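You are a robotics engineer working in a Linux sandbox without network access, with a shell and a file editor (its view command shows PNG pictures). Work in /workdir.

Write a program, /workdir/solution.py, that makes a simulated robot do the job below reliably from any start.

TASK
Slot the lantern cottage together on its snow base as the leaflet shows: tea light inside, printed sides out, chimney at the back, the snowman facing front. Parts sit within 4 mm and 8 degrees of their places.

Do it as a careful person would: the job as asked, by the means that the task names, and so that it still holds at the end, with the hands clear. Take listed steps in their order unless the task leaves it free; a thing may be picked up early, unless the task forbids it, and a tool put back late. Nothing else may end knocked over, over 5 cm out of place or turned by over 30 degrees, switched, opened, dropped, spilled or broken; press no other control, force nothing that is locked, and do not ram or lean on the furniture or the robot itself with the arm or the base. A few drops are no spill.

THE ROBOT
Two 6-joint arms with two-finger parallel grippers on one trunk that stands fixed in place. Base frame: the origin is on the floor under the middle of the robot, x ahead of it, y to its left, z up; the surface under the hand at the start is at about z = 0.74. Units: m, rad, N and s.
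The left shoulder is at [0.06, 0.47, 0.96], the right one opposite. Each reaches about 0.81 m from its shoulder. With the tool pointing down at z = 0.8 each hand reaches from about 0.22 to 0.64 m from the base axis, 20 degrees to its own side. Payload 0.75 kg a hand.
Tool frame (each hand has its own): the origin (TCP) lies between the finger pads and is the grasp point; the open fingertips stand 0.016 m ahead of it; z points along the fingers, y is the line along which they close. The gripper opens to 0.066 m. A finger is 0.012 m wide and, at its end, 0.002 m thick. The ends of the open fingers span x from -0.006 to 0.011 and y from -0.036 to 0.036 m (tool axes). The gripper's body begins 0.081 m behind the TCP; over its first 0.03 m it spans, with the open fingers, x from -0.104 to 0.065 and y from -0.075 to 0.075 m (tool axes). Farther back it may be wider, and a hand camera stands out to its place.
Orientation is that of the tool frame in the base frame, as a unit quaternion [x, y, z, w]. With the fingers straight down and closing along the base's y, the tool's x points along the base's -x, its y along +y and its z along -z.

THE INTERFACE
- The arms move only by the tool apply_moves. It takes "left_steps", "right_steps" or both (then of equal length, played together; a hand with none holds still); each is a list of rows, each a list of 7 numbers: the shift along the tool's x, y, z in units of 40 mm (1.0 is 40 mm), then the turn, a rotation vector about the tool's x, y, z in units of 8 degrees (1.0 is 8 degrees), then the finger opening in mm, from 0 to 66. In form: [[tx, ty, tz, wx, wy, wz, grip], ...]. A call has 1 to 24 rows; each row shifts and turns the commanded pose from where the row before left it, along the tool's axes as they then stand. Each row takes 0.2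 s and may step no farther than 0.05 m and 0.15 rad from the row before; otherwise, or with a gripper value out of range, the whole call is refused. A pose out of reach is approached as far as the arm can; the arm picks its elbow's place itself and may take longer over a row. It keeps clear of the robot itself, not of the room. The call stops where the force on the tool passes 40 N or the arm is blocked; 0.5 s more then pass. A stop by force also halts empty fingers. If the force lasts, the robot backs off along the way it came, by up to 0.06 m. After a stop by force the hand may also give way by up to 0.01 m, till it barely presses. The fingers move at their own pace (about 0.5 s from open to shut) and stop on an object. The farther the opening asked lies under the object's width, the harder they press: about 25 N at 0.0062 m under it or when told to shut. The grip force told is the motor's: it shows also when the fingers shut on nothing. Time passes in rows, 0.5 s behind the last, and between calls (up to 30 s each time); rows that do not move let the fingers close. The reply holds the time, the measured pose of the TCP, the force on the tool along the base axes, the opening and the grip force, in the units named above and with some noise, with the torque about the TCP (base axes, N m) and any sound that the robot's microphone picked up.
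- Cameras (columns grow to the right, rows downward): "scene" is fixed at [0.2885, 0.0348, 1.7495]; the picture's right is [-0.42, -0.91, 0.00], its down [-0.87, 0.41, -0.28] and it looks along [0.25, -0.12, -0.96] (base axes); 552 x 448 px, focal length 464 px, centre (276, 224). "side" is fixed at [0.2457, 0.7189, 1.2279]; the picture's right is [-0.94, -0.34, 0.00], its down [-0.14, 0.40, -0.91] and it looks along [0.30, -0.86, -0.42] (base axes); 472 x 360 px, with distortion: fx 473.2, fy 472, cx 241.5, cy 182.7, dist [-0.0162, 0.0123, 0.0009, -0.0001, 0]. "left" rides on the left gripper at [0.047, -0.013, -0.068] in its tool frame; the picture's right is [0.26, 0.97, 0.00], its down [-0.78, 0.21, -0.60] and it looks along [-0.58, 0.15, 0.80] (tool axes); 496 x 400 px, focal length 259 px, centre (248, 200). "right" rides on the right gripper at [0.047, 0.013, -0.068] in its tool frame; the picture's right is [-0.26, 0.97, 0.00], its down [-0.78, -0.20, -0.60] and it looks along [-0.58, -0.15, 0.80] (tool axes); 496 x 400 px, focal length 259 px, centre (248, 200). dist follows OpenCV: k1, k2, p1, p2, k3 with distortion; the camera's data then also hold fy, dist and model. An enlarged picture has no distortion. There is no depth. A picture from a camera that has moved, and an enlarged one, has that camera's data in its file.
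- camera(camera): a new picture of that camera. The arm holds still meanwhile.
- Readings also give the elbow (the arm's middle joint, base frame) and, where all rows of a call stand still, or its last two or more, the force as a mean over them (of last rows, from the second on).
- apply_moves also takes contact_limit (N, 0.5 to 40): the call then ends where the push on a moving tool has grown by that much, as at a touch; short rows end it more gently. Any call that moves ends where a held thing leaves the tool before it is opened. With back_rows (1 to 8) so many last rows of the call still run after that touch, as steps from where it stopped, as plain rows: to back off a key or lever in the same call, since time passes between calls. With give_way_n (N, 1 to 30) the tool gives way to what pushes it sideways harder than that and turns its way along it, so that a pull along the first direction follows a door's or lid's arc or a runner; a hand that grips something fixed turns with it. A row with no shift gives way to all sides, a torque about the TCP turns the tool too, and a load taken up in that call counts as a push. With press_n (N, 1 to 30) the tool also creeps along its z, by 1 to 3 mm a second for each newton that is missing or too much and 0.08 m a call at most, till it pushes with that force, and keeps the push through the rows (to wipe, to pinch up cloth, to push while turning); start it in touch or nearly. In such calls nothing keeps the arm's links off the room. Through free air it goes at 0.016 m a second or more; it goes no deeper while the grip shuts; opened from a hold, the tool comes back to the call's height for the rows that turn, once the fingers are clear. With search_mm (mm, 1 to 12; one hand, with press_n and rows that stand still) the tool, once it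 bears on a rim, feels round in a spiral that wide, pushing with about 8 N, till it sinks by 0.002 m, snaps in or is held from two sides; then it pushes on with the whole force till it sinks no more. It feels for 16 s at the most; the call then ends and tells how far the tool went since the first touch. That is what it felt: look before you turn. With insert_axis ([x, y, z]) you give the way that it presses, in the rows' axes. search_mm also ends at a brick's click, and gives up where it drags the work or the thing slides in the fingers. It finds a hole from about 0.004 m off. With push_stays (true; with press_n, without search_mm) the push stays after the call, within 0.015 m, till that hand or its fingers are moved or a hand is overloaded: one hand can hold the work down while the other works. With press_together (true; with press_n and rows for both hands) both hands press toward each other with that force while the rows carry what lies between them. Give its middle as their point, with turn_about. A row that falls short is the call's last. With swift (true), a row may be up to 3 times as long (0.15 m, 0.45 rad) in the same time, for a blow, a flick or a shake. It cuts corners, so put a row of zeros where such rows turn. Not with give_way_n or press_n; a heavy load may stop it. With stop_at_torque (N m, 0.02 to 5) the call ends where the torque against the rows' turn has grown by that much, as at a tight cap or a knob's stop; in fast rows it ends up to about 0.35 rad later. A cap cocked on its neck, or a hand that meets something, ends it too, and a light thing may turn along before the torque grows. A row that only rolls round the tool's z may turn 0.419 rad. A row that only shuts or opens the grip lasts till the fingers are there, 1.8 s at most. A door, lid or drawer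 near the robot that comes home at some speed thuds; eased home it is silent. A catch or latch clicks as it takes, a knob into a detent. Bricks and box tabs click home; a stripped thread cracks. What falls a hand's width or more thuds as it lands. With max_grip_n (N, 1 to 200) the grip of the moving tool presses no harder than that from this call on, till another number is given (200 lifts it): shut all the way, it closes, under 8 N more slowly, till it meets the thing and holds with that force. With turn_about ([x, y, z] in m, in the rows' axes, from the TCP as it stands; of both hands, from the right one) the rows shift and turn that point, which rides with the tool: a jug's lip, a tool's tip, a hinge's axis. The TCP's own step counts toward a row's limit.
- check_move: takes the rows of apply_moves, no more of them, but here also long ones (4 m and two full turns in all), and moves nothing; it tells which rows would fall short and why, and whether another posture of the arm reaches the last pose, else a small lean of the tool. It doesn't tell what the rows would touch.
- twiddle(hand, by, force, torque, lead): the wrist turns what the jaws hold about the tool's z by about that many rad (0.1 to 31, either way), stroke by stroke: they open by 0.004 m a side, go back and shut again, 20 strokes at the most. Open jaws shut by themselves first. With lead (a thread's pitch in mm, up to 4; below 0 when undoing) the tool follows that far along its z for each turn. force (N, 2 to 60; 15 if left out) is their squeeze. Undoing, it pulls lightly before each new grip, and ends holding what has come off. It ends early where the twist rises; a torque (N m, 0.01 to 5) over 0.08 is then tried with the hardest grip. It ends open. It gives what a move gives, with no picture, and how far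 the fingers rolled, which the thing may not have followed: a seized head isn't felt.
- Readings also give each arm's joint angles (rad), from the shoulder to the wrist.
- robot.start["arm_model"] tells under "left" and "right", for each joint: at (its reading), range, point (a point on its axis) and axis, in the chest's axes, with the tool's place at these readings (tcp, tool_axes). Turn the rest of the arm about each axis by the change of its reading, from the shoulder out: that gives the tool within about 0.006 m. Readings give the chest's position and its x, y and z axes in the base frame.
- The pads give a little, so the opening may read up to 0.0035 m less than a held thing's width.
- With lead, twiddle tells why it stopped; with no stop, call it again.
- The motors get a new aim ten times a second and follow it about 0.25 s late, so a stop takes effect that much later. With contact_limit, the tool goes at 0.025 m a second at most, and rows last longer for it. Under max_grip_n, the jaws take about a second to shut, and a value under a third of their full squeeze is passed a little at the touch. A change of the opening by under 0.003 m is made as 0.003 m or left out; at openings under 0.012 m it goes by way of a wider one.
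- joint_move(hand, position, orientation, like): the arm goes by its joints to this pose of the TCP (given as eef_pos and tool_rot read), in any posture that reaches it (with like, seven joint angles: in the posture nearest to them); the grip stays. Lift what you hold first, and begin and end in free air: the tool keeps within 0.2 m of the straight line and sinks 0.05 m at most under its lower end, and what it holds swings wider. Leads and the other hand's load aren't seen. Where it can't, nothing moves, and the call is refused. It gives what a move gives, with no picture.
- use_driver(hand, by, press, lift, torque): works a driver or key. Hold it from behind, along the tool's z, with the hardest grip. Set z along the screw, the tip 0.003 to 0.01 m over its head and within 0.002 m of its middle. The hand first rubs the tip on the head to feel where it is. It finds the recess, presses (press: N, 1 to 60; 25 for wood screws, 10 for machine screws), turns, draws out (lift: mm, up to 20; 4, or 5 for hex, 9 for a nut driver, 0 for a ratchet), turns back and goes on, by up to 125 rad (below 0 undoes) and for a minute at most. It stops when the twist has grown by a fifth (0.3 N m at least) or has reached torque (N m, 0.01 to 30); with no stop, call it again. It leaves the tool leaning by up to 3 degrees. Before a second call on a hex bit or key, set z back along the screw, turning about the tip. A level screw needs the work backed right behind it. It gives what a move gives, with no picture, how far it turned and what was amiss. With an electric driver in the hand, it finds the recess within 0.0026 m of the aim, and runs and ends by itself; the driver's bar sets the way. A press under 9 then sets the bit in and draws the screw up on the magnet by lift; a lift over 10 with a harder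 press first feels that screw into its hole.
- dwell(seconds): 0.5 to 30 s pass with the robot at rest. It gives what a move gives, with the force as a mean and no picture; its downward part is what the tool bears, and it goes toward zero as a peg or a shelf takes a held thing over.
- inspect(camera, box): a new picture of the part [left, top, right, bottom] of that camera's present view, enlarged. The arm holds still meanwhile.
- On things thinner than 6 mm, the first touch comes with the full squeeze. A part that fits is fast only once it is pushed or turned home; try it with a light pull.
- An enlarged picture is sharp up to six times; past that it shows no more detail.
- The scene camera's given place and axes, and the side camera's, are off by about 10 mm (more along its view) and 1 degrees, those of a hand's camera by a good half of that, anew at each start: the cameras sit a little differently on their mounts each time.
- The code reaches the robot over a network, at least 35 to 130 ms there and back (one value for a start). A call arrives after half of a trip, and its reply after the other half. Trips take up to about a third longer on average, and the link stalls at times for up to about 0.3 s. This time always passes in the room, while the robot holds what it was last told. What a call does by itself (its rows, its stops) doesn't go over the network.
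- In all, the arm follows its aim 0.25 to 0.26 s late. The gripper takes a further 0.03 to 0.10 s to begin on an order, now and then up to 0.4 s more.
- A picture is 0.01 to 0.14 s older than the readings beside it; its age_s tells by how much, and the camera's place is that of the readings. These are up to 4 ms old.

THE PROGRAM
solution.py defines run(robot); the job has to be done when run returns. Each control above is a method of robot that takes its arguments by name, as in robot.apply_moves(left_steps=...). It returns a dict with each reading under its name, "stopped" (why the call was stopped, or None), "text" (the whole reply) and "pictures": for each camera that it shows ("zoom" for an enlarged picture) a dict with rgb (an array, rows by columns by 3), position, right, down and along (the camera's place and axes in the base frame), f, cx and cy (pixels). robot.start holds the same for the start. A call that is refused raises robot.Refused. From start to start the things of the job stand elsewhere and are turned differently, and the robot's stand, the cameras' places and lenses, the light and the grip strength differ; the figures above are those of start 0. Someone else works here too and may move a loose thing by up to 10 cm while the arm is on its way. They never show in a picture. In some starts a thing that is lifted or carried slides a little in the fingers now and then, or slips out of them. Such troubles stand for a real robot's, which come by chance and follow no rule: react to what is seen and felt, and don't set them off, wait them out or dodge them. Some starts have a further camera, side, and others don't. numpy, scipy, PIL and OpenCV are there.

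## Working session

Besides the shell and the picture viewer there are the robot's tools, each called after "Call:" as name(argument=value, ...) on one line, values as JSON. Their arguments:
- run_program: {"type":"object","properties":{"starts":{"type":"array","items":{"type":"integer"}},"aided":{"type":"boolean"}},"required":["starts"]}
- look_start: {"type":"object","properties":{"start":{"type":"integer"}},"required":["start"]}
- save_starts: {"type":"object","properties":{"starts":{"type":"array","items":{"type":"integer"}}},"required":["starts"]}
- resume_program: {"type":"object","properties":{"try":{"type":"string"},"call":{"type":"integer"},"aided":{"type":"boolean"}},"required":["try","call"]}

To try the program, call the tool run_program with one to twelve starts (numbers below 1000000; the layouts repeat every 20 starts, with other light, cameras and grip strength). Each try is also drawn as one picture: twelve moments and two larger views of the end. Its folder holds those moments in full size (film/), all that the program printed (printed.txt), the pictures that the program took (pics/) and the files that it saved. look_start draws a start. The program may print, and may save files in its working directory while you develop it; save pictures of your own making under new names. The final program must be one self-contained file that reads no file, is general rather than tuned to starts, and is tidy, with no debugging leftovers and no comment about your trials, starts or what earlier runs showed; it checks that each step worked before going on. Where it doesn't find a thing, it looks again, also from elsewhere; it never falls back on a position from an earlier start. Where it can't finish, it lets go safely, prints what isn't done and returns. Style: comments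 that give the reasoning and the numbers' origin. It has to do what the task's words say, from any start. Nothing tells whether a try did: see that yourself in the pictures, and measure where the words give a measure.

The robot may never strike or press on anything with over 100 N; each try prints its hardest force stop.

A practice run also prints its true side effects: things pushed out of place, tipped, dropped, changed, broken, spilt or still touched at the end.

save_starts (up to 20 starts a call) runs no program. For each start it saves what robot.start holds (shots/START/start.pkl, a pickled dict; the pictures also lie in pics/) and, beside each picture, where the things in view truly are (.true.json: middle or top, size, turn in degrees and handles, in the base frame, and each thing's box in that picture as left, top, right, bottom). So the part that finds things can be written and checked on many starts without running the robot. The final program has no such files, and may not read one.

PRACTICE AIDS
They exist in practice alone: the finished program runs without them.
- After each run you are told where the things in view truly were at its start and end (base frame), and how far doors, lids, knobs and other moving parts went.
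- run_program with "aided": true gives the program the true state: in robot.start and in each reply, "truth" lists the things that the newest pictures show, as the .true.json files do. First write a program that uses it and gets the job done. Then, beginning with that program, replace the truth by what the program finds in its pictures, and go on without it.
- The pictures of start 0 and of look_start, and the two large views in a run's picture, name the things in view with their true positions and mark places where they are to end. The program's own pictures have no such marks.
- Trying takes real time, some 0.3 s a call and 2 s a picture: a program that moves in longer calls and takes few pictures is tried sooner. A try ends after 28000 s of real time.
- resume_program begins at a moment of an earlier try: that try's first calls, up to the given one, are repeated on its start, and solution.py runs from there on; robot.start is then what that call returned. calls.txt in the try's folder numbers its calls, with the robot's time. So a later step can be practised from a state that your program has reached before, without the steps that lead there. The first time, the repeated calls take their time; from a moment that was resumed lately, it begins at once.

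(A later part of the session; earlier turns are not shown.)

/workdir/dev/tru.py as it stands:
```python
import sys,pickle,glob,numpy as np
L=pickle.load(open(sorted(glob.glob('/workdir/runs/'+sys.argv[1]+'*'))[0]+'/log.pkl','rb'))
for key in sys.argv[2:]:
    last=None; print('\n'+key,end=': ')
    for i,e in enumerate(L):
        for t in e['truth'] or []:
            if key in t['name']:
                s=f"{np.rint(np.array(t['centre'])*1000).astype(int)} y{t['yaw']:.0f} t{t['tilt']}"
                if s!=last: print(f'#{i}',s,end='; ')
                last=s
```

Call:
run_program(starts=[2,0,11,18], aided=true)

```text
start 2: the program ran to its end; ended at 775 s after 466 calls; force stops 0; side effects: none; picture: runs/027_start2/film.png
truly, at the start (base frame, m): back gable middle [0.55, 0.195, 0.807], turned -90.0 degrees; door gable middle [0.55, 0.09, 0.807], turned -90.0 degrees; side wall middle [0.47, 0.195, 0.788], turned -90.0 degrees; side wall middle [0.47, 0.1, 0.788], turned -90.0 degrees; tall fir foot middle [0.55, -0.275, 0.786], turned -90.0 degrees; tall fir top middle [0.55, -0.37, 0.801], turned -90.0 degrees; short fir foot middle [0.47, -0.275, 0.78], turned -90.0 degrees; short fir top middle [0.47, -0.37, 0.791], turned -90.0 degrees; picket fence middle [0.38, -0.28, 0.774], turned -90.0 degrees; snowman middle [0.38, -0.37, 0.783], turned -90.0 degrees; battery tea light middle [0.365, 0.075, 0.767], turned 90.0 degrees; snowy roof middle [0.37, 0.18, 0.78], turned -90.0 degrees; chimney middle [0.29, -0.15, 0.754], turned 92.0 degrees; snow base middle [0.47, -0.09, 0.759], turned -90.0 degrees; blue project board middle [0.45, -0.09, 0.751], turned -90.0 degrees
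truly, at the end (base frame, m): back gable middle [0.51, -0.095, 0.809], turned 90.0 degrees; door gable middle [0.446, -0.095, 0.809], turned -90.0 degrees; side wall middle [0.478, -0.055, 0.79], turned 180.0 degrees; side wall middle [0.477, -0.136, 0.79], turned 0.0 degrees; tall fir foot middle [0.478, -0.007, 0.788], turned -90.0 degrees; tall fir top middle [0.478, -0.007, 0.812], turned 0.0 degrees; short fir foot middle [0.467, -0.183, 0.782], turned -90.0 degrees; short fir top middle [0.468, -0.182, 0.802], turned 0.0 degrees; picket fence middle [0.398, -0.034, 0.776], turned -90.0 degrees; snowman middle [0.4, -0.15, 0.785], turned -90.0 degrees; battery tea light middle [0.477, -0.096, 0.781], turned 167.0 degrees; snowy roof middle [0.48, -0.095, 0.849], turned -90.0 degrees; chimney middle [0.503, -0.095, 0.885], turned 0.0 degrees; folded red t-shirt middle [0.445, 0.605, 0.771], turned -89.0 degrees; folded red t-shirt middle [0.455, 0.609, 0.75], turned -91.0 degrees; blue project board middle [0.432, -0.095, 0.751], turned -90.0 degrees
c152 regfail 39; c160 regfail 41; c167 regfail 43; c331 regfail 86
{'apply_moves': 1332, 'camera': 107, 'inspect': 39} placed 13 real 1603 cpu 121 sim 775 calls 466 pics 119

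start 0: the program ran to its end; ended at 590 s after 358 calls; force stops 5, the hardest at 40 N; side effects: none; picture: runs/027_start0/film.png
truly, at the start (base frame, m): back gable middle [0.65, 0.245, 0.807], turned -90.0 degrees; door gable middle [0.65, 0.14, 0.807], turned -90.0 degrees; side wall middle [0.57, 0.245, 0.788], turned -90.0 degrees; side wall middle [0.57, 0.15, 0.788], turned -90.0 degrees; tall fir foot middle [0.65, -0.225, 0.786], turned -90.0 degrees; tall fir top middle [0.65, -0.32, 0.801], turned -90.0 degrees; short fir foot middle [0.57, -0.225, 0.78], turned -90.0 degrees; short fir top middle [0.57, -0.32, 0.791], turned -90.0 degrees; picket fence middle [0.48, -0.23, 0.774], turned -90.0 degrees; snowman middle [0.48, -0.32, 0.783], turned -90.0 degrees; battery tea light middle [0.45, 0.127, 0.767], turned 114.0 degrees; snowy roof middle [0.441, 0.217, 0.775], turned 172.0 degrees; chimney middle [0.445, -0.11, 0.768], turned -90.0 degrees; blue project board middle [0.55, -0.04, 0.751], turned -90.0 degrees; snow base middle [0.57, -0.04, 0.759], turned -90.0 degrees
truly, at the end (base frame, m): back gable middle [0.511, -0.24, 0.809], turned 90.0 degrees; door gable middle [0.447, -0.24, 0.809], turned -90.0 degrees; side wall middle [0.479, -0.199, 0.79], turned -180.0 degrees; side wall middle [0.48, -0.28, 0.79], turned 0.0 degrees; tall fir foot middle [0.479, -0.152, 0.788], turned -90.0 degrees; tall fir top middle [0.479, -0.152, 0.813], turned 0.0 degrees; short fir foot middle [0.47, -0.328, 0.782], turned -89.0 degrees; short fir top middle [0.47, -0.328, 0.802], turned 1.0 degrees; picket fence middle [0.366, -0.431, 0.774], turned -90.0 degrees; snowman middle [0.366, -0.521, 0.783], turned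 -90.0 degrees; battery tea light middle [0.48, -0.241, 0.781], turned 99.0 degrees; snowy roof middle [0.48, -0.24, 0.849], turned -90.0 degrees; chimney middle [0.504, -0.24, 0.885], turned -90.0 degrees; snow base middle [0.455, -0.24, 0.759], turned -90.0 degrees; blue project board middle [0.435, -0.24, 0.751], turned -90.0 degrees; folded red t-shirt middle [0.545, 0.656, 0.771], turned -89.0 degrees
after the stop); the commanded pose is now the measured one; c354 STOPPED stopped in row 4 (right hand): the force on the tool passed its limit at 40 N (the readings are from after the stop); the commanded pose is now the measured one; c354 travel TROUBLE the move was stopped: stopped in row 4 (right hand): the force on the tool passed its limit at 40 N (the readings are from after the stop); the commanded pose is now the measured one; c354 PRINT snowman: the move was stopped: stopped in row 4 (right hand): the force on the tool passed its limit at 40 N (the readings are from after the stop); the commanded pose is now the measured one; c356 EXC Trouble("the snowman doesn't get to its place")
{'apply_moves': 991, 'camera': 87, 'inspect': 26} placed 11 real 1220 cpu 108 sim 589 calls 356 pics 91

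start 11: the program ran to its end; ended at 852 s after 499 calls; force stops 0; side effects: none; picture: runs/027_start11/film.png
truly, at the start (base frame, m): back gable middle [0.55, 0.245, 0.807], turned -90.0 degrees; door gable middle [0.55, 0.14, 0.807], turned -90.0 degrees; side wall middle [0.47, 0.245, 0.788], turned -90.0 degrees; side wall middle [0.47, 0.15, 0.788], turned -90.0 degrees; tall fir foot middle [0.55, -0.225, 0.786], turned -90.0 degrees; tall fir top middle [0.55, -0.32, 0.801], turned -90.0 degrees; short fir foot middle [0.47, -0.225, 0.78], turned -90.0 degrees; short fir top middle [0.47, -0.32, 0.791], turned -90.0 degrees; picket fence middle [0.38, -0.23, 0.774], turned -90.0 degrees; snowman middle [0.38, -0.32, 0.783], turned -90.0 degrees; battery tea light middle [0.365, 0.125, 0.767], turned 90.0 degrees; snowy roof middle [0.37, 0.23, 0.78], turned -90.0 degrees; chimney middle [0.336, -0.148, 0.758], turned -176.0 degrees; snow base middle [0.47, -0.04, 0.759], turned -90.0 degrees; blue project board middle [0.45, -0.04, 0.751], turned -90.0 degrees
truly, at the end (base frame, m): back gable middle [0.509, -0.034, 0.809], turned 90.0 degrees; door gable middle [0.446, -0.034, 0.809], turned -90.0 degrees; side wall middle [0.477, 0.006, 0.79], turned 180.0 degrees; side wall middle [0.477, -0.075, 0.79], turned 0.0 degrees; tall fir foot middle [0.478, 0.054, 0.788], turned -90.0 degrees; tall fir top middle [0.477, 0.054, 0.812], turned -1.0 degrees; short fir foot middle [0.467, -0.122, 0.782], turned -90.0 degrees; short fir top middle [0.467, -0.122, 0.802], turned 0.0 degrees; picket fence middle [0.398, 0.027, 0.776], turned -90.0 degrees; snowman middle [0.4, -0.088, 0.785], turned -90.0 degrees; battery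 tea light middle [0.478, -0.035, 0.781], turned 76.0 degrees; snowy roof middle [0.476, -0.034, 0.849], turned -90.0 degrees; chimney middle [0.5, -0.034, 0.885], turned -180.0 degrees; folded red t-shirt middle [0.445, 0.655, 0.771], turned -89.0 degrees; folded red t-shirt middle [0.455, 0.659, 0.75], turned -91.0 degrees
c130 regfail 32
{'apply_moves': 1479, 'camera': 135, 'inspect': 39} placed 13 real 1803 cpu 146 sim 851 calls 499 pics 139

start 18: the program ran to its end; ended at 1425 s after 952 calls; force stops 0; side effects: lc chimney is still touched; picture: runs/027_start18/film.png
truly, at the start (base frame, m): back gable middle [0.6, 0.245, 0.807], turned -90.0 degrees; door gable middle [0.6, 0.14, 0.807], turned -90.0 degrees; side wall middle [0.52, 0.245, 0.788], turned -90.0 degrees; side wall middle [0.52, 0.15, 0.788], turned -90.0 degrees; tall fir foot middle [0.6, -0.225, 0.786], turned -90.0 degrees; tall fir top middle [0.6, -0.32, 0.801], turned -90.0 degrees; short fir foot middle [0.52, -0.225, 0.78], turned -90.0 degrees; short fir top middle [0.52, -0.32, 0.791], turned -90.0 degrees; picket fence middle [0.43, -0.23, 0.774], turned -90.0 degrees; snowman middle [0.43, -0.32, 0.783], turned -90.0 degrees; battery tea light middle [0.409, 0.131, 0.767], turned -119.0 degrees; snowy roof middle [0.42, 0.23, 0.78], turned -90.0 degrees; chimney middle [0.348, -0.126, 0.752], turned -14.0 degrees; blue project board middle [0.5, -0.04, 0.751], turned -90.0 degrees; snow base middle [0.52, -0.04, 0.759], turned -90.0 degrees
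truly, at the end (base frame, m): back gable middle [0.47, 0.1, 0.809], turned 91.0 degrees; door gable middle [0.402, 0.099, 0.809], turned -89.0 degrees; side wall middle [0.434, 0.14, 0.79], turned -179.0 degrees; side wall middle [0.435, 0.059, 0.79], turned 1.0 degrees; tall fir foot middle [0.491, -0.084, 0.786], turned -89.0 degrees; tall fir top middle [0.493, -0.179, 0.801], turned -89.0 degrees; short fir foot middle [0.411, -0.085, 0.78], turned -89.0 degrees; short fir top middle [0.413, -0.18, 0.791], turned -89.0 degrees; picket fence middle [0.322, -0.092, 0.774], turned -89.0 degrees; snowman middle [0.323, -0.182, 0.783], turned -89.0 degrees; battery tea light middle [0.434, 0.098, 0.781], turned -131.0 degrees; snowy roof middle [0.443, 0.099, 0.849], turned -89.0 degrees; chimney middle [0.456, 0.1, 0.899], turned -179.0 degrees; snow base middle [0.409, 0.099, 0.759], turned -89.0 degrees; blue project board middle [0.389, 0.099, 0.751], turned -89.0 degrees; leaflet middle [0.772, 0.031, 0.873], turned -85.0 degrees
il 242; c805 regfail 244; c812 regfail 246; c818 regfail 248; c825 regfail 250; c831 seat TROUBLE the chimney doesn't go in; c831 PRINT chimney: the chimney doesn't go in; c837 regfail 255; c843 regfail 257; c852 regfail 259; c858 regfail 261; c866 regfail 263; c873 regfail 265; c878 regfail 267; c887 regfail 269; c893 seat TROUBLE the chimney doesn't go in; c893 PRINT chimney: the chimney doesn't go in; c899 regfail 274; c907 regfail 276; c913 regfail 278; c919 regfail 280; c925 regfail 282; c931 regfail 284; c937 regfail 286; c943 regfail 288; c949 seat TROUBLE the chimney doesn't go in; c949 PRINT chimney: the chimney doesn't go in; c950 EXC Trouble("the chimney doesn't get to its place")
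{'apply_moves': 2320, 'camera': 259, 'inspect': 97} placed 6 real 2919 cpu 241 sim 1424 calls 950 pics 291
```

```bash
cd /workdir; grep -n "grasp c.* snowman" runs/027_start0/trace.txt | head -2; grep -A22 -m1 -B6 "grasp c.* snowman" runs/027_start0/trace.txt | cut -c1-200; echo; grep -B32 -A45 -m1 "seat c.* chimney" runs/027_start18/trace.txt | cut -c1-170
```

```text
311:grasp c344 t566 snowman lean 15
315:grasp c347 t574 snowman lean 15
  sink c338 9.0 -> [ 13.8 -86.2  21.6] F [-4.6 -1.5  2.1]
  sink c339 8.5 -> [ 14.7 -86.   14.4] F [-8.1 -2.8  5. ]
let_go c340 t562 err [-1.4  0.9  0.2  0.3 -1.4  0.2]
  set_grip c342 r 15 -> 15.5
  #90 c344 r z1.0 ok 0.85/317 dh [ 0.2  0.1 -0.6 -0.   0.  -0.1] | short fir top 0.83/30 [-0.1  0.6 -0.4 -1.2 -0.1  0.2]
  sits c344 short fir top True [ 0.5  0.1  0.4  0.1 -0.3  0.1]
grasp c344 t566 snowman lean 15
*** travel TROUBLE the right hand didn't get there
*** PRINT snowman: the right hand didn't get there
recover c345 t571 snowman lost=False
grasp c347 t574 snowman lean 15
*** STOPPED stopped in row 5 (right hand): the force on the tool passed its limit at 40 N (the readings are from after the stop); the commanded pose is now the measured one
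*** travel TROUBLE the move was stopped: stopped in row 5 (right hand): the force on the tool passed its limit at 40 N (the readings are from after the stop); the commanded pose is now the measured on
*** PRINT snowman: the move was stopped: stopped in row 5 (right hand): the force on the tool passed its limit at 40 N (the readings are from after the stop); the commanded pose is now the measured on
recover c348 t576 snowman lost=False
grasp c350 t579 snowman lean 15
*** STOPPED stopped in row 5 (right hand): the force on the tool passed its limit at 40 N (the readings are from after the stop); the commanded pose is now the measured one
*** travel TROUBLE the move was stopped: stopped in row 5 (right hand): the force on the tool passed its limit at 40 N (the readings are from after the stop); the commanded pose is now the measured on
*** PRINT snowman: the move was stopped: stopped in row 5 (right hand): the force on the tool passed its limit at 40 N (the readings are from after the stop); the commanded pose is now the measured on
recover c351 t581 snowman lost=False
grasp c351 t581 snowman lean 15
*** STOPPED stopped in row 5 (right hand): the force on the tool passed its limit at 40 N (the readings are from after the stop); the commanded pose is now the measured one
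*** travel TROUBLE the move was stopped: stopped in row 5 (right hand): the force on the tool passed its limit at 40 N (the readings are from after the stop); the commanded pose is now the measured on
*** PRINT snowman: the move was stopped: stopped in row 5 (right hand): the force on the tool passed its limit at 40 N (the readings are from after the stop); the commanded pose is now the measured on
recover c352 t583 snowman lost=False
grasp c352 t583 snowman lean 15
*** STOPPED stopped in row 4 (right hand): the force on the tool passed its limit at 40 N (the readings are from after the stop); the commanded pose is now the measured one
*** travel TROUBLE the move was stopped: stopped in row 4 (right hand): the force on the tool passed its limit at 40 N (the readings are from after the stop); the commanded pose is now the measured on
*** PRINT snowman: the move was stopped: stopped in row 4 (right hand): the force on the tool passed its limit at 40 N (the readings are from after the stop); the commanded pose is now the measured on

  sits c164 back gable True [-0.2  0.3 -0.2 -0.1 -0.2  0.2]
review c164 t285 
  travel c165 l to [  7.6  98.8 208.3] err [ 2.1 -0.9  5.6 -0.3 -0.8 -0.3] t289
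  #50 c166 l z1.0 ok 0.82/304 dh [-0.3 -0.6 -0.2  0.1 -0.1  0.1]
  #51 c167 l z2.4 | door gable 0.95/60 [ 0.2  0.2  0.1  0.3  0.  -0.1]
  sits c167 door gable True [ 0.3  0.8 -0.3 -1.1 -0.1 -0.1]
  # | back gable 0.80/71 [-0.  -0.   0.7 -0.1  0.1 -0.1]
  sits c167 back gable True [-0.3  0.4 -0.9 -0.3 -0.1  0.2]
  # | right wall 0.98/44 [ 0.  -0.   0.2  0.  -0.2 -0. ]
  sits c167 right wall True [-0.1  0.5  0.  -1.2  0.  -0.1]
  # | left wall 0.49/46 [ 0.   0.1  0.2 -0.1  0.  -0.2]
  sits c167 left wall True [ 0.2  0.2 -1.5  1.   0.1 -0.3]
  review c167 True
grasp c167 t289 roof lean 0
  travel c168 l to [-100.5  269.6  111.5] err [-0.  -2.4  3.1 -1.1 -0.3  0.1] t296
  #52 c169 l z1.0 ok 0.99/183 dh [-0.5 -0.2  0.5 -0.  -0.1 -0.1] | roof 0.92/132 [ 1.9  0.3 -1.5  0.1  0.  -0.3]
  set_grip c171 l 0 -> 1.8
  #53 c173 l z1.0 ok 0.81/57 dh [ 0.1 -0.2  0.1 -0.   0.   0. ] | roof 0.88/102 [-0.4  0.   0.3 -0.  -0.1  0. ]
seat c173 t302 roof [25.2  0.1 68.5]
  travel c174 l to [ 25.6   0.  148.3] err [ 2.3  0.3 -2.9  0.8 -0.1  0.4] t308
  #54 c175 l z1.0 ok 0.91/239 dh [ 0.4  0.5 -0.8 -0.   0.  -0. ] | roof 0.73/72 [-0.1  0.  -0.3  0.  -0.  -0. ]
  #55 c177 l z1.0 ok 0.90/241 dh [ 0.2 -0.  -0.   0.1 -0.1 -0. ] | roof 0.85/87 [ 0.3  0.1 -0.1  0.  -0.2 -0. ]
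  settle c183 False [-1.1  0.3 -3.6] [2.  1.3 0.8] [3.8 0.9 1.6] [3.4 0.6 2. ] [2.9 0.6 2.4] [2.  0.4 2.3]
let_go c183 t319 err [ 2.2  0.3 -1.7 -0.1 -0.1 -0. ]
  set_grip c184 l 15 -> 14.8
  #56 c186 l z1.0 ok 0.94/272 dh [ 0.   0.1  0.3  0.  -0.  -0. ] | roof 0.82/65 [ 0.  -0.6  1.   0.1 -0.1 -0.1]
  sits c186 roof True [ 0.3  0.4 -1.  -0.1  0.1  0.2]
grasp c186 t322 chimney lean 0
  travel c187 l to [-120.3 -116.3   63. ] err [-0.1 -2.8  4.8 -0.4 -0.5 -0.5] t328
  #57 c188 l z1.0 ok 0.86/178 dh [1.4 0.2 0.  0.1 0.  0. ] | chimney 0.96/25 [ 0.   0.7 -1.1  0.2 -0.1 -0. ]
  set_grip c190 l 0 -> 14.8
  #58 c192 l z1.0 ok 0.86/123 dh [ 0.3  0.1  0.  -0.1  0.  -0.1] | chimney 1.00/20 [-0.3  0.  -0.7  0.  -0.3 -0. ]
seat c192 t335 chimney [ 49.1  -0.7 129.6]
  travel c194 l to [ 49.1   7.5 169.6] err [ 0.7  1.6  2.7 -0.1  0.5  0.9] t344
  #59 c195 l z1.0 ok 0.80/97 dh [ 3.1  0.3  1.  -0.1  0.4  0.4] | chimney 0.97/36 [ 0.2 -0.   0.  -0.  -0.8 -0. ]
  #60 c197 l z2.5 ok 0.78/127 dh [-0.3  0.3  0.4 -0.   0.   0.1] | chimney 0.80/56 [ 0.2 -0.  -0.1  0.  -0.3 -0. ]
  settle c199 True [-1.   0.8 -1.8] [ 0.2  0.3 -0.3]
  sink c200 8.3 -> [ 47.9  -0.6 124.1] F [-6.3  1.7  3.3]
let_go c200 t351 err [ 1.1  0.6 -5.  -0.3 -0.9 -0. ]
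  set_grip c201 l 28 -> 27.8
  #61 c203 l z1.0 ok 0.84/136 dh [-0.1  0.2 -0.   0.  -0.  -0. ] | chimney 0.54/14 [ 0.2 -0.1  0.4  0.1 -0.5  0.1]
  sits c203 chimney True [ 0.2  0.8 -1.5  0.4  0.3  0.1]
review c203 t354 
  travel c205 l to [  7.6  98.8 208.3] err [-1.4  3.1  0.1  0.1  0.6 -0.1] t362
  #62 c206 l z1.0 ok 0.74/237 dh [ 1.2  1.3  0.5 -0.2  0.1 -0.1]
  #63 c207 l z2.4 | door gable 0.64/23 [-0.3  0.2 -0.1  0.  -4.9 -0.2]
  sits c207 door gable False [ 4.3  0.4 -0.1 -1.1  4.8  0.1]
  # | back gable 0.61/14 [ 0.2 -0.2 -0.2 -0.  -3.8  0.3]
  sits c207 back gable False [-2.9 -0.1 -0.6 -0.3 -3.9 -0.1]
  # | roof 0.86/163 [-0.4  0.4  0.5 -0.3  0.   0.2]
  sits c207 roof True [ 0.4 -0.1 -1.5  0.2  0.1 -0. ]
  # | chimney 1.00/1 [-0.2  0.5 -0.  -0.  -0.  -0.1]
  sits c207 chimney True [ 0.2  0.7 -1.5  0.4  0.3  0.1]
  travel c208 l to [-39.5  76.9 208.3] err [ 0.7 -2.4  4.7 -0.2 -0.8 -0.6] t366
  #64 c209 l z1.0 ok 0.86/363 dh [ 0.1  0.5  0.8  0.  -0.  -0.1]
  #65 c210 l z2.4 | door gable 0.96/27 [ 1.2  0.3  0.3 -0.7 -0.2 -0.1]
  sits c210 door gable False [ 3.5 -0.5 -0.5 -0.4  5.   0.2]
  # | back gable 0.50/9 [-0.4 -0.6  0.1  1.1  3.3 -0.6]
  sits c210 back gable False [-2.8 -0.1 -0.6 -0.3 -3.9 -0.1]
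  review c210 False
grasp c210 t366 chimney lean 0
  travel c211 l to [ 48.7  -0.5 195. ] err [-0.2 -0.3 -4.3  0.1  0.4 -0.4] t372
  #66 c212 l z1.0 ok 0.92/315 dh [ 0.6  1.3 -0.4  0.1  0.1 -0. ] | chimney 0.83/20 [-0.6  0.1 -0.  -0.  -0.2  0.1]
  set_grip c214 l 0 -> 14.8
  #67 c216 l z1.0 ok 0.96/326 dh [ 0.  -0.1 -0.1 -0.  -0.1 -0. ] | chimney 0.69/24 [ 0.1  0.4 -0.9  0.7 -0.   0.1]
set_down c216 t378 chimney [-105.   -10.     9.5]
  travel c218 l to [-106.4  -10.1   47.2] err [ 2.8 -3.1  6.8 -0.6 -0.7  0.2] t388
  #68 c219 l z1.0 ok 0.96/172 dh [ 0.9  1.4 -0.2  0.1  0.   0. ] | chimney 0.88/36 [ 0.   0.   0.1  0.3 -0.   0. ]
  sink c221 6.2 -> [-108.   -9.   28.] F [-2.   4.6  8.1]
let_go c221 t392 err [156.1   8.9 118.1  -0.4  -0.2   0.2]
  set_grip c222 l 28 -> 27.8
find c223 t395 chimney
  travel c225 l to [-150.    -6.7  250. ] err [-0.6 -0.3  0.8  0.  -0.2  0. ] t402
  #69 c226 l z1.0 ok 0.77/366 dh [ 0.5  0.4  0.2  0.1  0.  -0.1]
  #70 c227 search chimney True [-106.8   -9.5   14.5] [0.0, 0.0, 1.0] 89
grasp c227 t402 roof lean 0
  travel c228 l to [ 25.7   0.3 179. ] err [ 0.   1.4 -0.6 -0.1  0.1 -0.1] t410
  #71 c229 l z1.0 ok 0.94/256 dh [-0.1  0.2  0.1 -0.1 -0.1  0. ] | roof 0.81/68 [-0.1  0.1  0.   0.1  0.2  0.7]
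```

View /workdir/runs/027_start0/film.png

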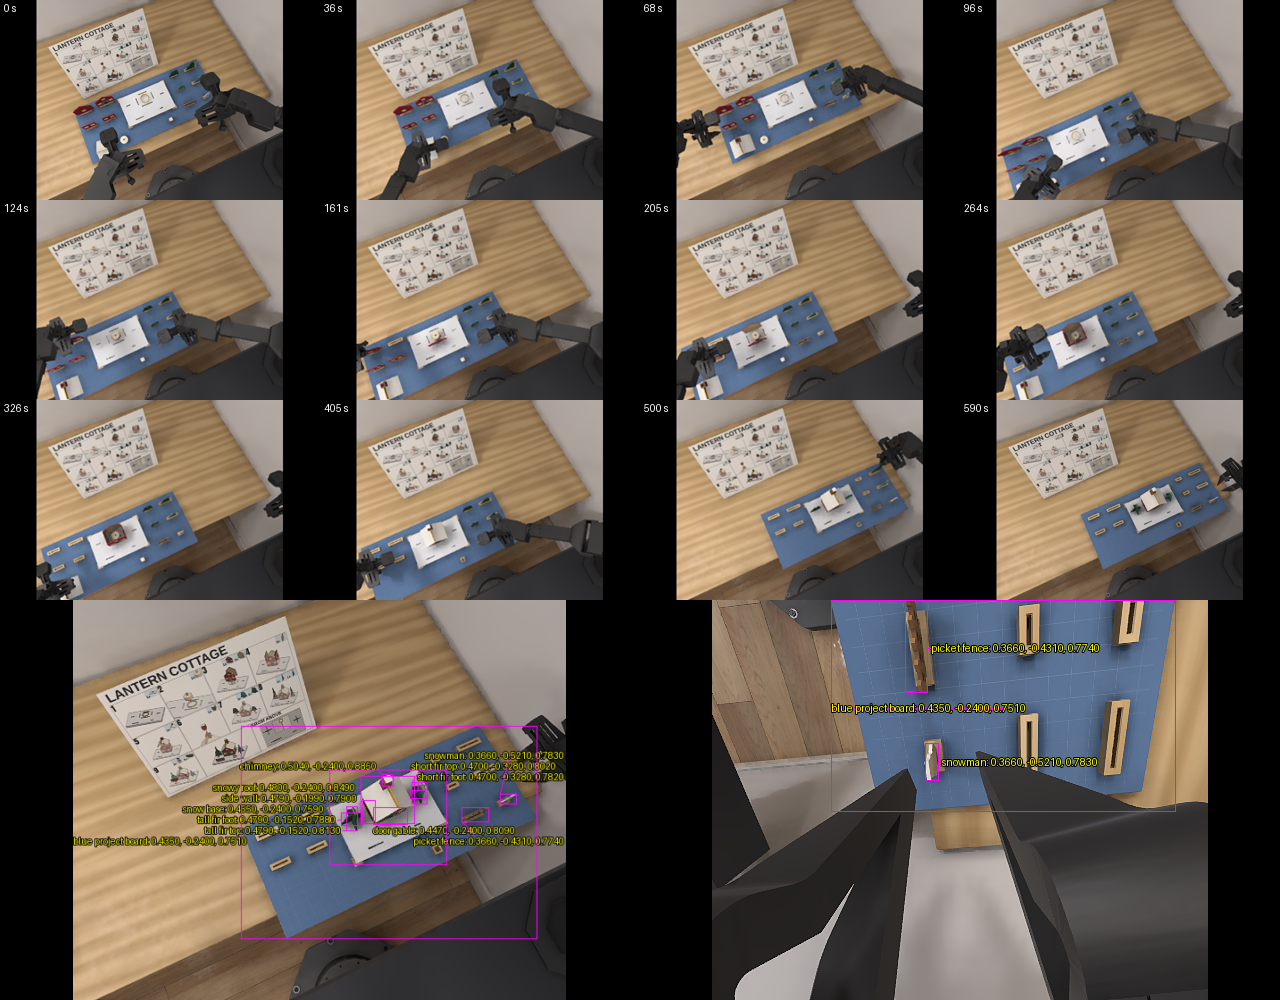

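```bash
cd /workdir; python3 dev/tru.py 027_start18 "door gable" "back gable" roof chimney | cut -c1-1500; echo; grep -E "review|sits c.* (door|back|roof|chim)|seat c|settle|sink|let_go" runs/027_start18/trace.txt | sed -n '/review c21[1-9]\|review c2[2-9]/,$p' | cut -c1-150 | head -60; tail -5 runs/027_start0/calls.txt | cut -c1-300
```

```text
door gable: #0 [600 140 807] y-90 t0; #16 [490 281 807] y-89 t5; #24 [489 282 834] y-89 t5; #25 [406  97 825] y-89 t1; #26 [401 101 820] y-89 t0; #27 [399  99 809] y-89 t4; #34 [399  99 809] y-89 t5; #37 [402  99 809] y-89 t0; #43 [403  99 809] y-89 t0; #56 [398  99 809] y-89 t5; #61 [399  99 809] y-89 t5; #67 [398  99 809] y-89 t5; #77 [402 100 809] y-89 t0; #86 [398  99 809] y-89 t5; #91 [399  99 809] y-89 t5; #103 [398  99 809] y-89 t5; #108 [403  99 809] y-89 t0; #114 [402 100 809] y-89 t0; #117 [398 100 809] y-89 t5; #123 [402 100 809] y-89 t0; #130 [398 100 809] y-89 t5; #147 [398 100 808] y-89 t5; #149 [398 100 809] y-89 t5; #157 [400 100 809] y-89 t3; #165 [402 100 809] y-89 t0; #172 [402  99 809] y-89 t0; #173 [398  99 809] y-89 t5; #174 [401 100 809] y-89 t2; #175 [403 100 809] y-89 t1; #181 [402  99 809] y-89 t0; #183 [403  99 809] y-89 t0; #189 [403  99 809] y-89 t1; #191 [403  99 809] y-89 t0; #200 [403  99 809] y-89 t1; #202 [403  99 809] y-89 t0; #225 [402  99 809] y-89 t0; #229 [403  99 809] y-89 t0; #231 [402  99 809] y-89 t0; #233 [403  99 809] y-89 t0; #238 [402  99 809] y-89 t0; #242 [403  99 809] y-89 t0; #248 [402  99 809] y-89 t0; #261 [403  99 809] y-89 t0; #265 [402  99 809] y-89 t0; #269 [402  99 809] y-89 t1; #271 [402  99 809] y-89 t0; #276 [403  99 809] y-89 t0; #284 [402  99 809] y-89 t0; #288 [403  99 809] y-89 t0; #290 [402  99 809] y-89 t0; 
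back gable: #0 [600 245 807] y-90 t0; #16 [485 386 807] y-89 t0; #29 [482 387 835] y-89 t0; #30 [472 102 834] y91 t2; #31 [466 100 824] y91 t1; #32 [469 100 809] y91 t4; #37 [470 100 809] y91 t5; #49 [466 100 809] y91 t0; #55 [467 100 809] y91 t2; #56 [469 100 809] y91 t4; #58 [469 100 809] y91 t3; #61 [469 100 809] y91 t4; #67 [469 101 809] y91 t4; #69 [469 101 809] y91 t3; #72 [470 100 809] y91 t5; #79 [466 100 809] y91 t0; #84 [466 100 809] y91 t1; #85 [467 100 809] y91 t1; #86 [466 100 809] y91 t0; #114 [465 101 809] y91 t0; #129 [465 100 809] y91 t0; #130 [464 101 809] y91 t1; #132 [465 101 809] y91 t0; #170 [466 101 809] y91 t1; #172 [465 100 809] y91 t0; #173 [462 100 808] y91 t3; #174 [463 100 809] y90 t2; #175 [470 100 809] y91 t5; #181 [469 100 809] y91 t5; #183 [470 100 809] y91 t5; #202 [469 100 809] y91 t5; #204 [470 100 809] y91 t5; #269 [469 100 809] y91 t5; #271 [470 100 809] y91 t5; #288 [470 100 809] y91 t6; #290 [470 100 809] y91 t5; 
roof: #0 [420 230 780] y-90 t0; #16 [306 368 780] y-89 t0; #53 [303 370 811] y-89 t0; #54 [436 102 863] y-89 t1; #55 [439 101 862] y-89 t1; #56 [434 100 849] y-89 t0; #72 [433  99 874] y-88 t1; #73 [318 286 804] y-179 t1; #74 [314 288 780] y-179 t0; #83 [311 289 809] y-180 t0; #84 [439 102 863] y-89 t0; #85 [439 102 862] y-89 t1; #86 [430 100 849] y-89 t0; #98 [430  99 849] y-89 t0; #103 [430  99 874] y-89 t1; #104 [317 287 805] y-179 t1; #105 [313 288 780] y-179 t0; #127 [309 290 810] y-180 t0; #128 [438 101 862] y-88 t1; #129 [437 101 862] y-89 t1; #130 [427 100 849] y-89 t0; #132 [426 103 873] y-89 t1; #133 [436 100 871] y-89 t1; #134 [433 100 854] y-89 t0; #135 [434 101 849] y-89 t0; #152 [433 101 874] y-89 t0; #153 [318 285 805] y-179 t1; #154 [312 288 780] y-179 t0; #169 [309 289 809] y180 t0; #170 [440 103 862] y-89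 t0; #171 [439 103 862] y-88 t1; #172 [439  99 857] y-89 t11; #173 [433  97 859] y-90 t8; #174 [429  99 853] y-90 t7; #175 [443 100 849] y-89 t0; #181 [442 100 849] y-89 t0; #183 [443 100 849] y-89 t0; #200 [443  99 849] y-89 t0; #202 [442  99 849] y-89 t0; #206 [443  99 849] y-89 t0; #221 [442  99 849] y-89 t0; #223 [443  99 849] y-89 t0; #269 [442  99 849] y-89 t0; #271 [443  99 849] y-89 t0; #288 [444  99 849] y-89 t0; #290 [443  99 849] y-89 t0; 
chimney: #0 [ 348 -126  752] y-14 t108; #10 [ 347 -127  780] y-15 t108; #11 [ 404 -154  782] y93 t109; #12 [ 400 -148  758] y-91 t90; #16 [291 -10 758] y-85 t90; #39 [291 -10 758] y-84 t90; #43 [291 -10 758] y-85 t90; #54 [291 -10 758] y-86 t90; #55 [291 -10 758] y-90 t90; #56 [291 -10 758] y-85 t90; #58 [289  -7 782] y122 t91; #59 [458 100 916] y-89 t0; #60 [459  99 900] y-89 t1; #61 [458 100 885] y-89 t0; #67 [457 102 907] y-88 t0; #68 [308  83 791] y91 t2; #69 [302  88 764] y91 t0; #88 [301  90 792] y91 t0; #89 [456  99 909] y-89 t1; #90 [454 101 897] y-89 t1; #91 [454 101 895] y-89 t1; #92 [455 100 885] y-89 t0; #98 [453 100 908] y-89 t2; #99 [306 107 792] y91 t3; #100 [302 108 764] y90 t0; #137 [299 111 792] y90 t1; #138 [459 100 907] y-179 t2; #139 [458 102 896] y-179 t1; #140 [459 102 898] y-179 t1; #141 [458 101 885] y-179 t0; #147 [458 101 908] y-179 t0; #148 [305 106 791] y0 t1; #149 [303 110 764] y0 t0; #177 [302 112 793] y0 t0; #178 [459 100 910] y-180 t0; #179 [456 100 895] y-180 t0; #180 [456 101 895] y-180 t0; #181 [456 101 896] y-179 t1; #183 [456 100 895] y-179 t1; #185 [457 101 896] y-179 t1; #186 [456 101 896] y-179 t1; #187 [457 100 895] y-179 t1; #189 [457 100 896] y-179 t1; #191 [457 101 894] y-179 t1; #193 [456 100 896] y-179 t1; #195 [456  99 895] y-179 t1; #196 [456  99 896] y-179 t1; #197 [457 101 906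] y-179 t1; #198 [457 100 901] y-180 t0; #200 [456 100 899] y-179 t0; #202 [456 101 900] y-179 t0; #204 [456 101 901] y-179 t0; #206 [455 100 899] y-179

review c261 t470 
  sits c264 door gable True [-0.   0.7 -0.3 -0.7  0.2 -0.1]
  sits c264 back gable True [-0.6  0.5 -1.2 -0.5  0.   0.1]
  review c264 True
seat c270 t484 roof [25.1 -0.1 68.5]
  settle c281 False [-1.5 -0.3 -3.8] [ 0.4  0.5 -3.6] [-0.5  1.  -3.6] [2.7 0.9 4. ] [3.7 0.9 3.9] [3.3 0.8 4. ]
let_go c281 t502 err [ 3.3  0.4 -0.   0.2 -0.7 -0.5]
  sits c284 roof True [ 2.6 -0.2  0.5 -0.   1.7 -0.3]
seat c291 t521 chimney [ 45.9  -0.2 128.8]
  settle c300 True [ 2.1 -0.2  2.5] [ 0.6 -0.8 -0.7] [-0.   1.  -0.8] [-0.3  0.6 -1.3]
  sink c301 9.0 -> [ 48.6  -0.4 128.5] F [-8.2  7.4  4. ]
  settle c306 True [0.9 0.9 0.5] [ 1.  -0.5  1.9] [-0.2  0.4 -0.9]
  sink c307 8.9 -> [ 46.7   1.  122. ] F [-9.1  9.2 -1.7]
let_go c307 t547 err [ 3.  -1.1 -3.  -0.8  1.  -0.4]
  sits c310 chimney True [ 2.9 -0.5 -0.5  0.1  1.1 -0.6]
review c310 t550 
  sits c313 door gable False [ 3.9 -0.1  0.1 -0.3  4.8 -0.1]
  sits c313 back gable True [-0.3 -1.  -0.9  0.1 -0.1  0.2]
  sits c313 roof False [ 3.6 -0.6 -1.  -0.2  0.1 -0.9]
  sits c313 chimney True [ 3.  -0.4 -0.5  0.1  1.1 -0.6]
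  sits c316 door gable False [ 3.1  1.2 -0.  -1.8  3.3  0.8]
  sits c316 roof False [ 3.8 -0.  -0.9  0.2 -0.3 -0.5]
  review c316 False
  sink c327 4.9 -> [-107.5   11.    27.8] F [-3.3  5.3  6.2]
let_go c327 t583 err [157.2 -11.3 119.5  -0.3  -0.4   0.5]
  sink c344 4.3 -> [-93.5 187.6  64.8] F [-4.6  5.6  9.5]
let_go c344 t616 err [ 119.5 -190.7   67.6    0.4   -0.7   90.2]
let_go c353 t638 err [ 0.6 -0.4 -1.1 -0.1 -0.1  0.1]
  sits c357 door gable True [-0.2 -0.1 -0.1 -0.1 -0.2 -0.1]
review c357 t642 
  sits c360 door gable True [-0.4  0.3 -0.3 -0.5 -0.2 -0.2]
  sits c360 back gable True [-0.4 -0.8 -1.5 -0.3 -0.4  0.1]
  review c363 False
seat c369 t661 left wall [25.7 40.4 14.6]
  settle c375 True [ 1.7 -1.2  1.1] [ 0.4  0.3 -0.4]
  sink c376 9.0 -> [25.3 40.8  9. ] F [-6.5  6.2  1.6]
  sink c377 4.9 -> [25.8 39.8  7.8] F [-7.7  7.6  7.2]
let_go c377 t674 err [-0.6  0.8 -2.3 -0.8 -0.9 -0.1]
review c381 t678 
  sits c384 door gable False [ 3.6  0.4 -0.  -0.2  4.4 -0. ]
  sits c384 back gable True [-0.6 -0.7 -1.1 -0.  -0.3  0.2]
  sits c387 door gable False [ 3.3  1.4 -0.7 -0.1  4.5  0.1]
  review c387 False
let_go c392 t696 err [ 0.6  1.1 -1.3  0.2  0.4  0.1]
  sits c396 door gable True [-0.5 -0.1 -0.1 -0.1 -0.4 -0. ]
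review c396 t700 
  sits c399 door gable True [-0.7  0.3 -0.3 -0.3 -0.4 -0.2]
  sits c399 back gable True [-0.7 -0.6 -1.2 -0.1 -0.5  0.3]
  review c399 True
seat c405 t716 roof [25.2  0.6 68.5]
  settle c416 False [-1.1  0.9 -3.9] [-0.   0.9 -3.8] [-0.2  1.  -3.7] [-0.3  1.4 -3.6] [0.2 0.5 2.9] [4.4 0.6 4. ]
let_go c416 t734 err [ 3.8  0.6 -0.  -0.  -0.9 -0.2]
  settle c423 True [ 1.2 -0.1 -1. ]
seat c426 t746 roof [25.   0.4 68.5]
  settle c435 True [ 1.2 -1.1 -0.2] [ 0.6 -0.9  0.2] [-1.   0.5 -0. ] [1.6 0.2 0.4] [0.4 0.3 0.1]
let_go c435 t759 err [ 0.3  0.3 -3.9 -0.1 -0.2  0.1]
  sits c438 roof True [-0.6 -0.4 -0.6  0.1 -0.2  0. ]
seat c444 t775 chimney [ 49.6   0.8 129. ]
  settle c451 True [ 0.7 -0.2 -2.8] [0.2 0.4 0.7]
  sink c452 7.3 -> [ 52.   -0.3 129.1] F [ 0.6 -0.5  3.9]
354 586.9 s apply_moves
355 587.9 s apply_moves
356 589.8 s apply_moves
357 589.9 s camera
358 590.0 s camera
```

```bash
cd /workdir; for s in 2 0 11; do echo "== $s"; grep -E "review c[0-9]+ (T|F)|sits c.* False|settle|\*\*\* regf" runs/027_start$s/trace.txt | cut -c1-130 | awk '/settle/{n=gsub(/\[/,"[");printf "%d%s ",n,($3=="True"?"":"F"); next} {print "\n"$0}'; done; for s in 2 0 11; do grep -A8 -E "seat c.* (roof|chimney)" runs/027_start$s/trace.txt | grep -E "seat|settle|sink|let_go" | cut -c1-150; done
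```

```text
== 2
2 3 3 2 5 3 2 
*** regfail 39
3 
*** regfail 41
2 
*** regfail 43
3 
  sits c180 door gable False [ 4.3  0.4  0.  -0.7  5.  -0. ]

  sits c180 back gable False [-4.6  0.3 -0.4 -0.2 -5.2  0. ]

  sits c183 door gable False [ 3.8  0.4  0.  -0.5  5.  -0. ]

  sits c183 back gable False [-4.3  0.4 -1.  -0.4 -5.5 -0.2]

  review c183 False
2 
  review c206 True
2 6F 3 1 3 3 3 4 
  review c283 True
2 2 
*** regfail 86
1 3 1 2 4 3 5 1 5 
  review c464 True
== 0
1 2 2 1 1 5 3 
*** regfail 37
3 
  sits c153 door gable False [ 4.6  0.6  0.  -0.5  5.2 -0.1]

  sits c153 back gable False [-4.6  0.5 -0.6  0.1 -4.9  0.1]

  sits c156 door gable False [ 4.1  0.2 -0.1 -0.3  5.3  0.1]

  sits c156 back gable False [-4.1  0.2 -1.2 -0.3 -5.2 -0.2]

  review c156 False

  sits c165 door gable False [ 2.9 -0.2  0.1  0.2  4.  -0.2]
1 
  review c187 True
2 2 5 4 
  review c233 True
2 2 3 2 2 1 2 == 11
5 3 3 6F 2 
*** regfail 32
2 
  sits c142 back gable False [-4.6 -0.1 -0.6  0.1 -4.8 -0. ]

  sits c145 back gable False [-3.8  0.1 -1.2  0.1 -4.6 -0.1]

  review c145 False

  review c157 True
1 6F 1 
  sits c197 roof False [ 3.1 -1.3 -0.8 -0.1 -0.2 -0.3]

  review c200 True
4 1 3 2 5 2 2 3 2 3 2 
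  sits c379 door gable False [ 4.6 -0.3 -0.1  0.2  4.3 -1. ]

  sits c379 roof False [ 3.7  0.  -1.5  0.1 -0.5 -0.2]

  sits c382 door gable False [ 3.8  0.1 -0.8 -0.4  5.3 -0.4]

  sits c382 roof False [ 3.5 -0.1 -1.4  0.  -0.6 -0.4]

  review c382 False

  review c440 True
4 2 
  review c480 True

  review c497 True
seat c212 t359 roof [25.5 -0.1 68.6]
  settle c218 True [ 1.4 -1.4  0.4] [-0.1  0.3  0.2]
let_go c218 t370 err [ 0.2  0.4 -3.8 -0.4  0.4  0.1]
seat c228 t390 chimney [ 49.6  -0.1 129. ]
  settle c240 False [ 2.1 -0.4 -0.4] [-2.1  1.4 -1.2] [-1.5  0.8  0.4] [ 0.5 -1.4  0.8] [-0.3 -1.6 -0.3] [-1.9 -1.  -0.8]
  sink c241 8.8 -> [ 53.6  -0.  128.7] F [-4.5  2.3  8. ]
  settle c246 True [-1.2 -0.4 -0.5] [-0.2 -0.9 -1. ] [-0.6  0.  -0.3]
  sink c247 8.3 -> [ 51.6  -0.8 128.4] F [-3.1  2.5  7.1]
seat c195 t332 roof [24.7  0.5 68.5]
  settle c201 True [ 2.2 -0.7 -1.6] [-0.2  0.   0.6]
let_go c201 t343 err [-0.1 -0.1 -3.4  0.2 -0.  -0.1]
seat c210 t357 chimney [ 49.2   0.4 129.2]
  settle c219 True [-0.5 -1.3 -5.9] [ 0.2  0.2 -1.8] [ 1.2 -1.   0.3] [ 1.1  0.5 -0. ] [ 0.4  0.9 -0.6]
  sink c220 8.6 -> [ 49.6  -0.8 127.9] F [-10.    7.8   4.4]
  settle c226 True [ 0.5 -1.4 -4.1] [ 0.3  0.4 -2.6] [-0.2 -0.3 -1.9] [ 0.2 -0.8  1.2]
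  sink c227 6.8 -> [ 47.8   0.8 123.3] F [-9.   6.7 -0.3]
seat c164 t274 roof [25.   0.6 68.5]
  settle c174 False [ 0.5  0.3 -4.5] [-1.9  0.5 -4.6] [2.1 0.  2.9] [ 3.8 -0.1  3.4] [1.2 0.3 3.4] [ 1.9 -0.6  3.1]
let_go c174 t291 err [ 3.6 -1.  -0.8 -0.1  2.9  0. ]
seat c183 t306 chimney [ 46.3   0.6 128.8]
  settle c189 True [-0.1  0.3 -0.8]
  sink c190 8.8 -> [ 45.3   0.8 124.2] F [-5.6  2.6  3.5]
let_go c190 t322 err [ 3.8 -0.9 -5.2  0.3  0.8 -0.4]
seat c446 t754 roof [25.4  0.3 68.6]
  settle c455 True [-1.9  0.6 -5.5] [ 1.1 -0.9  0.8] [ 1.  -1.   0.7] [ 0.9  0.4 -1.1]
  sink c456 2.1 -> [24.2  0.1 71.1] F [-3.5  4.6  0.7]
let_go c456 t771 err [ 1.1  0.5 -2.4 -0.2 -0.5 -0.2]
seat c466 t789 chimney [ 49.1   0.4 129.1]
  settle c473 True [-1.  -0.6 -4.6] [ 0.4 -0.2  0. ]
  sink c474 8.0 -> [ 48.1   0.3 125.1] F [-6.2  6.1 -0.4]
let_go c474 t804 err [ 1.2  0.3 -5.9 -0.3 -1.  -0.3]
```

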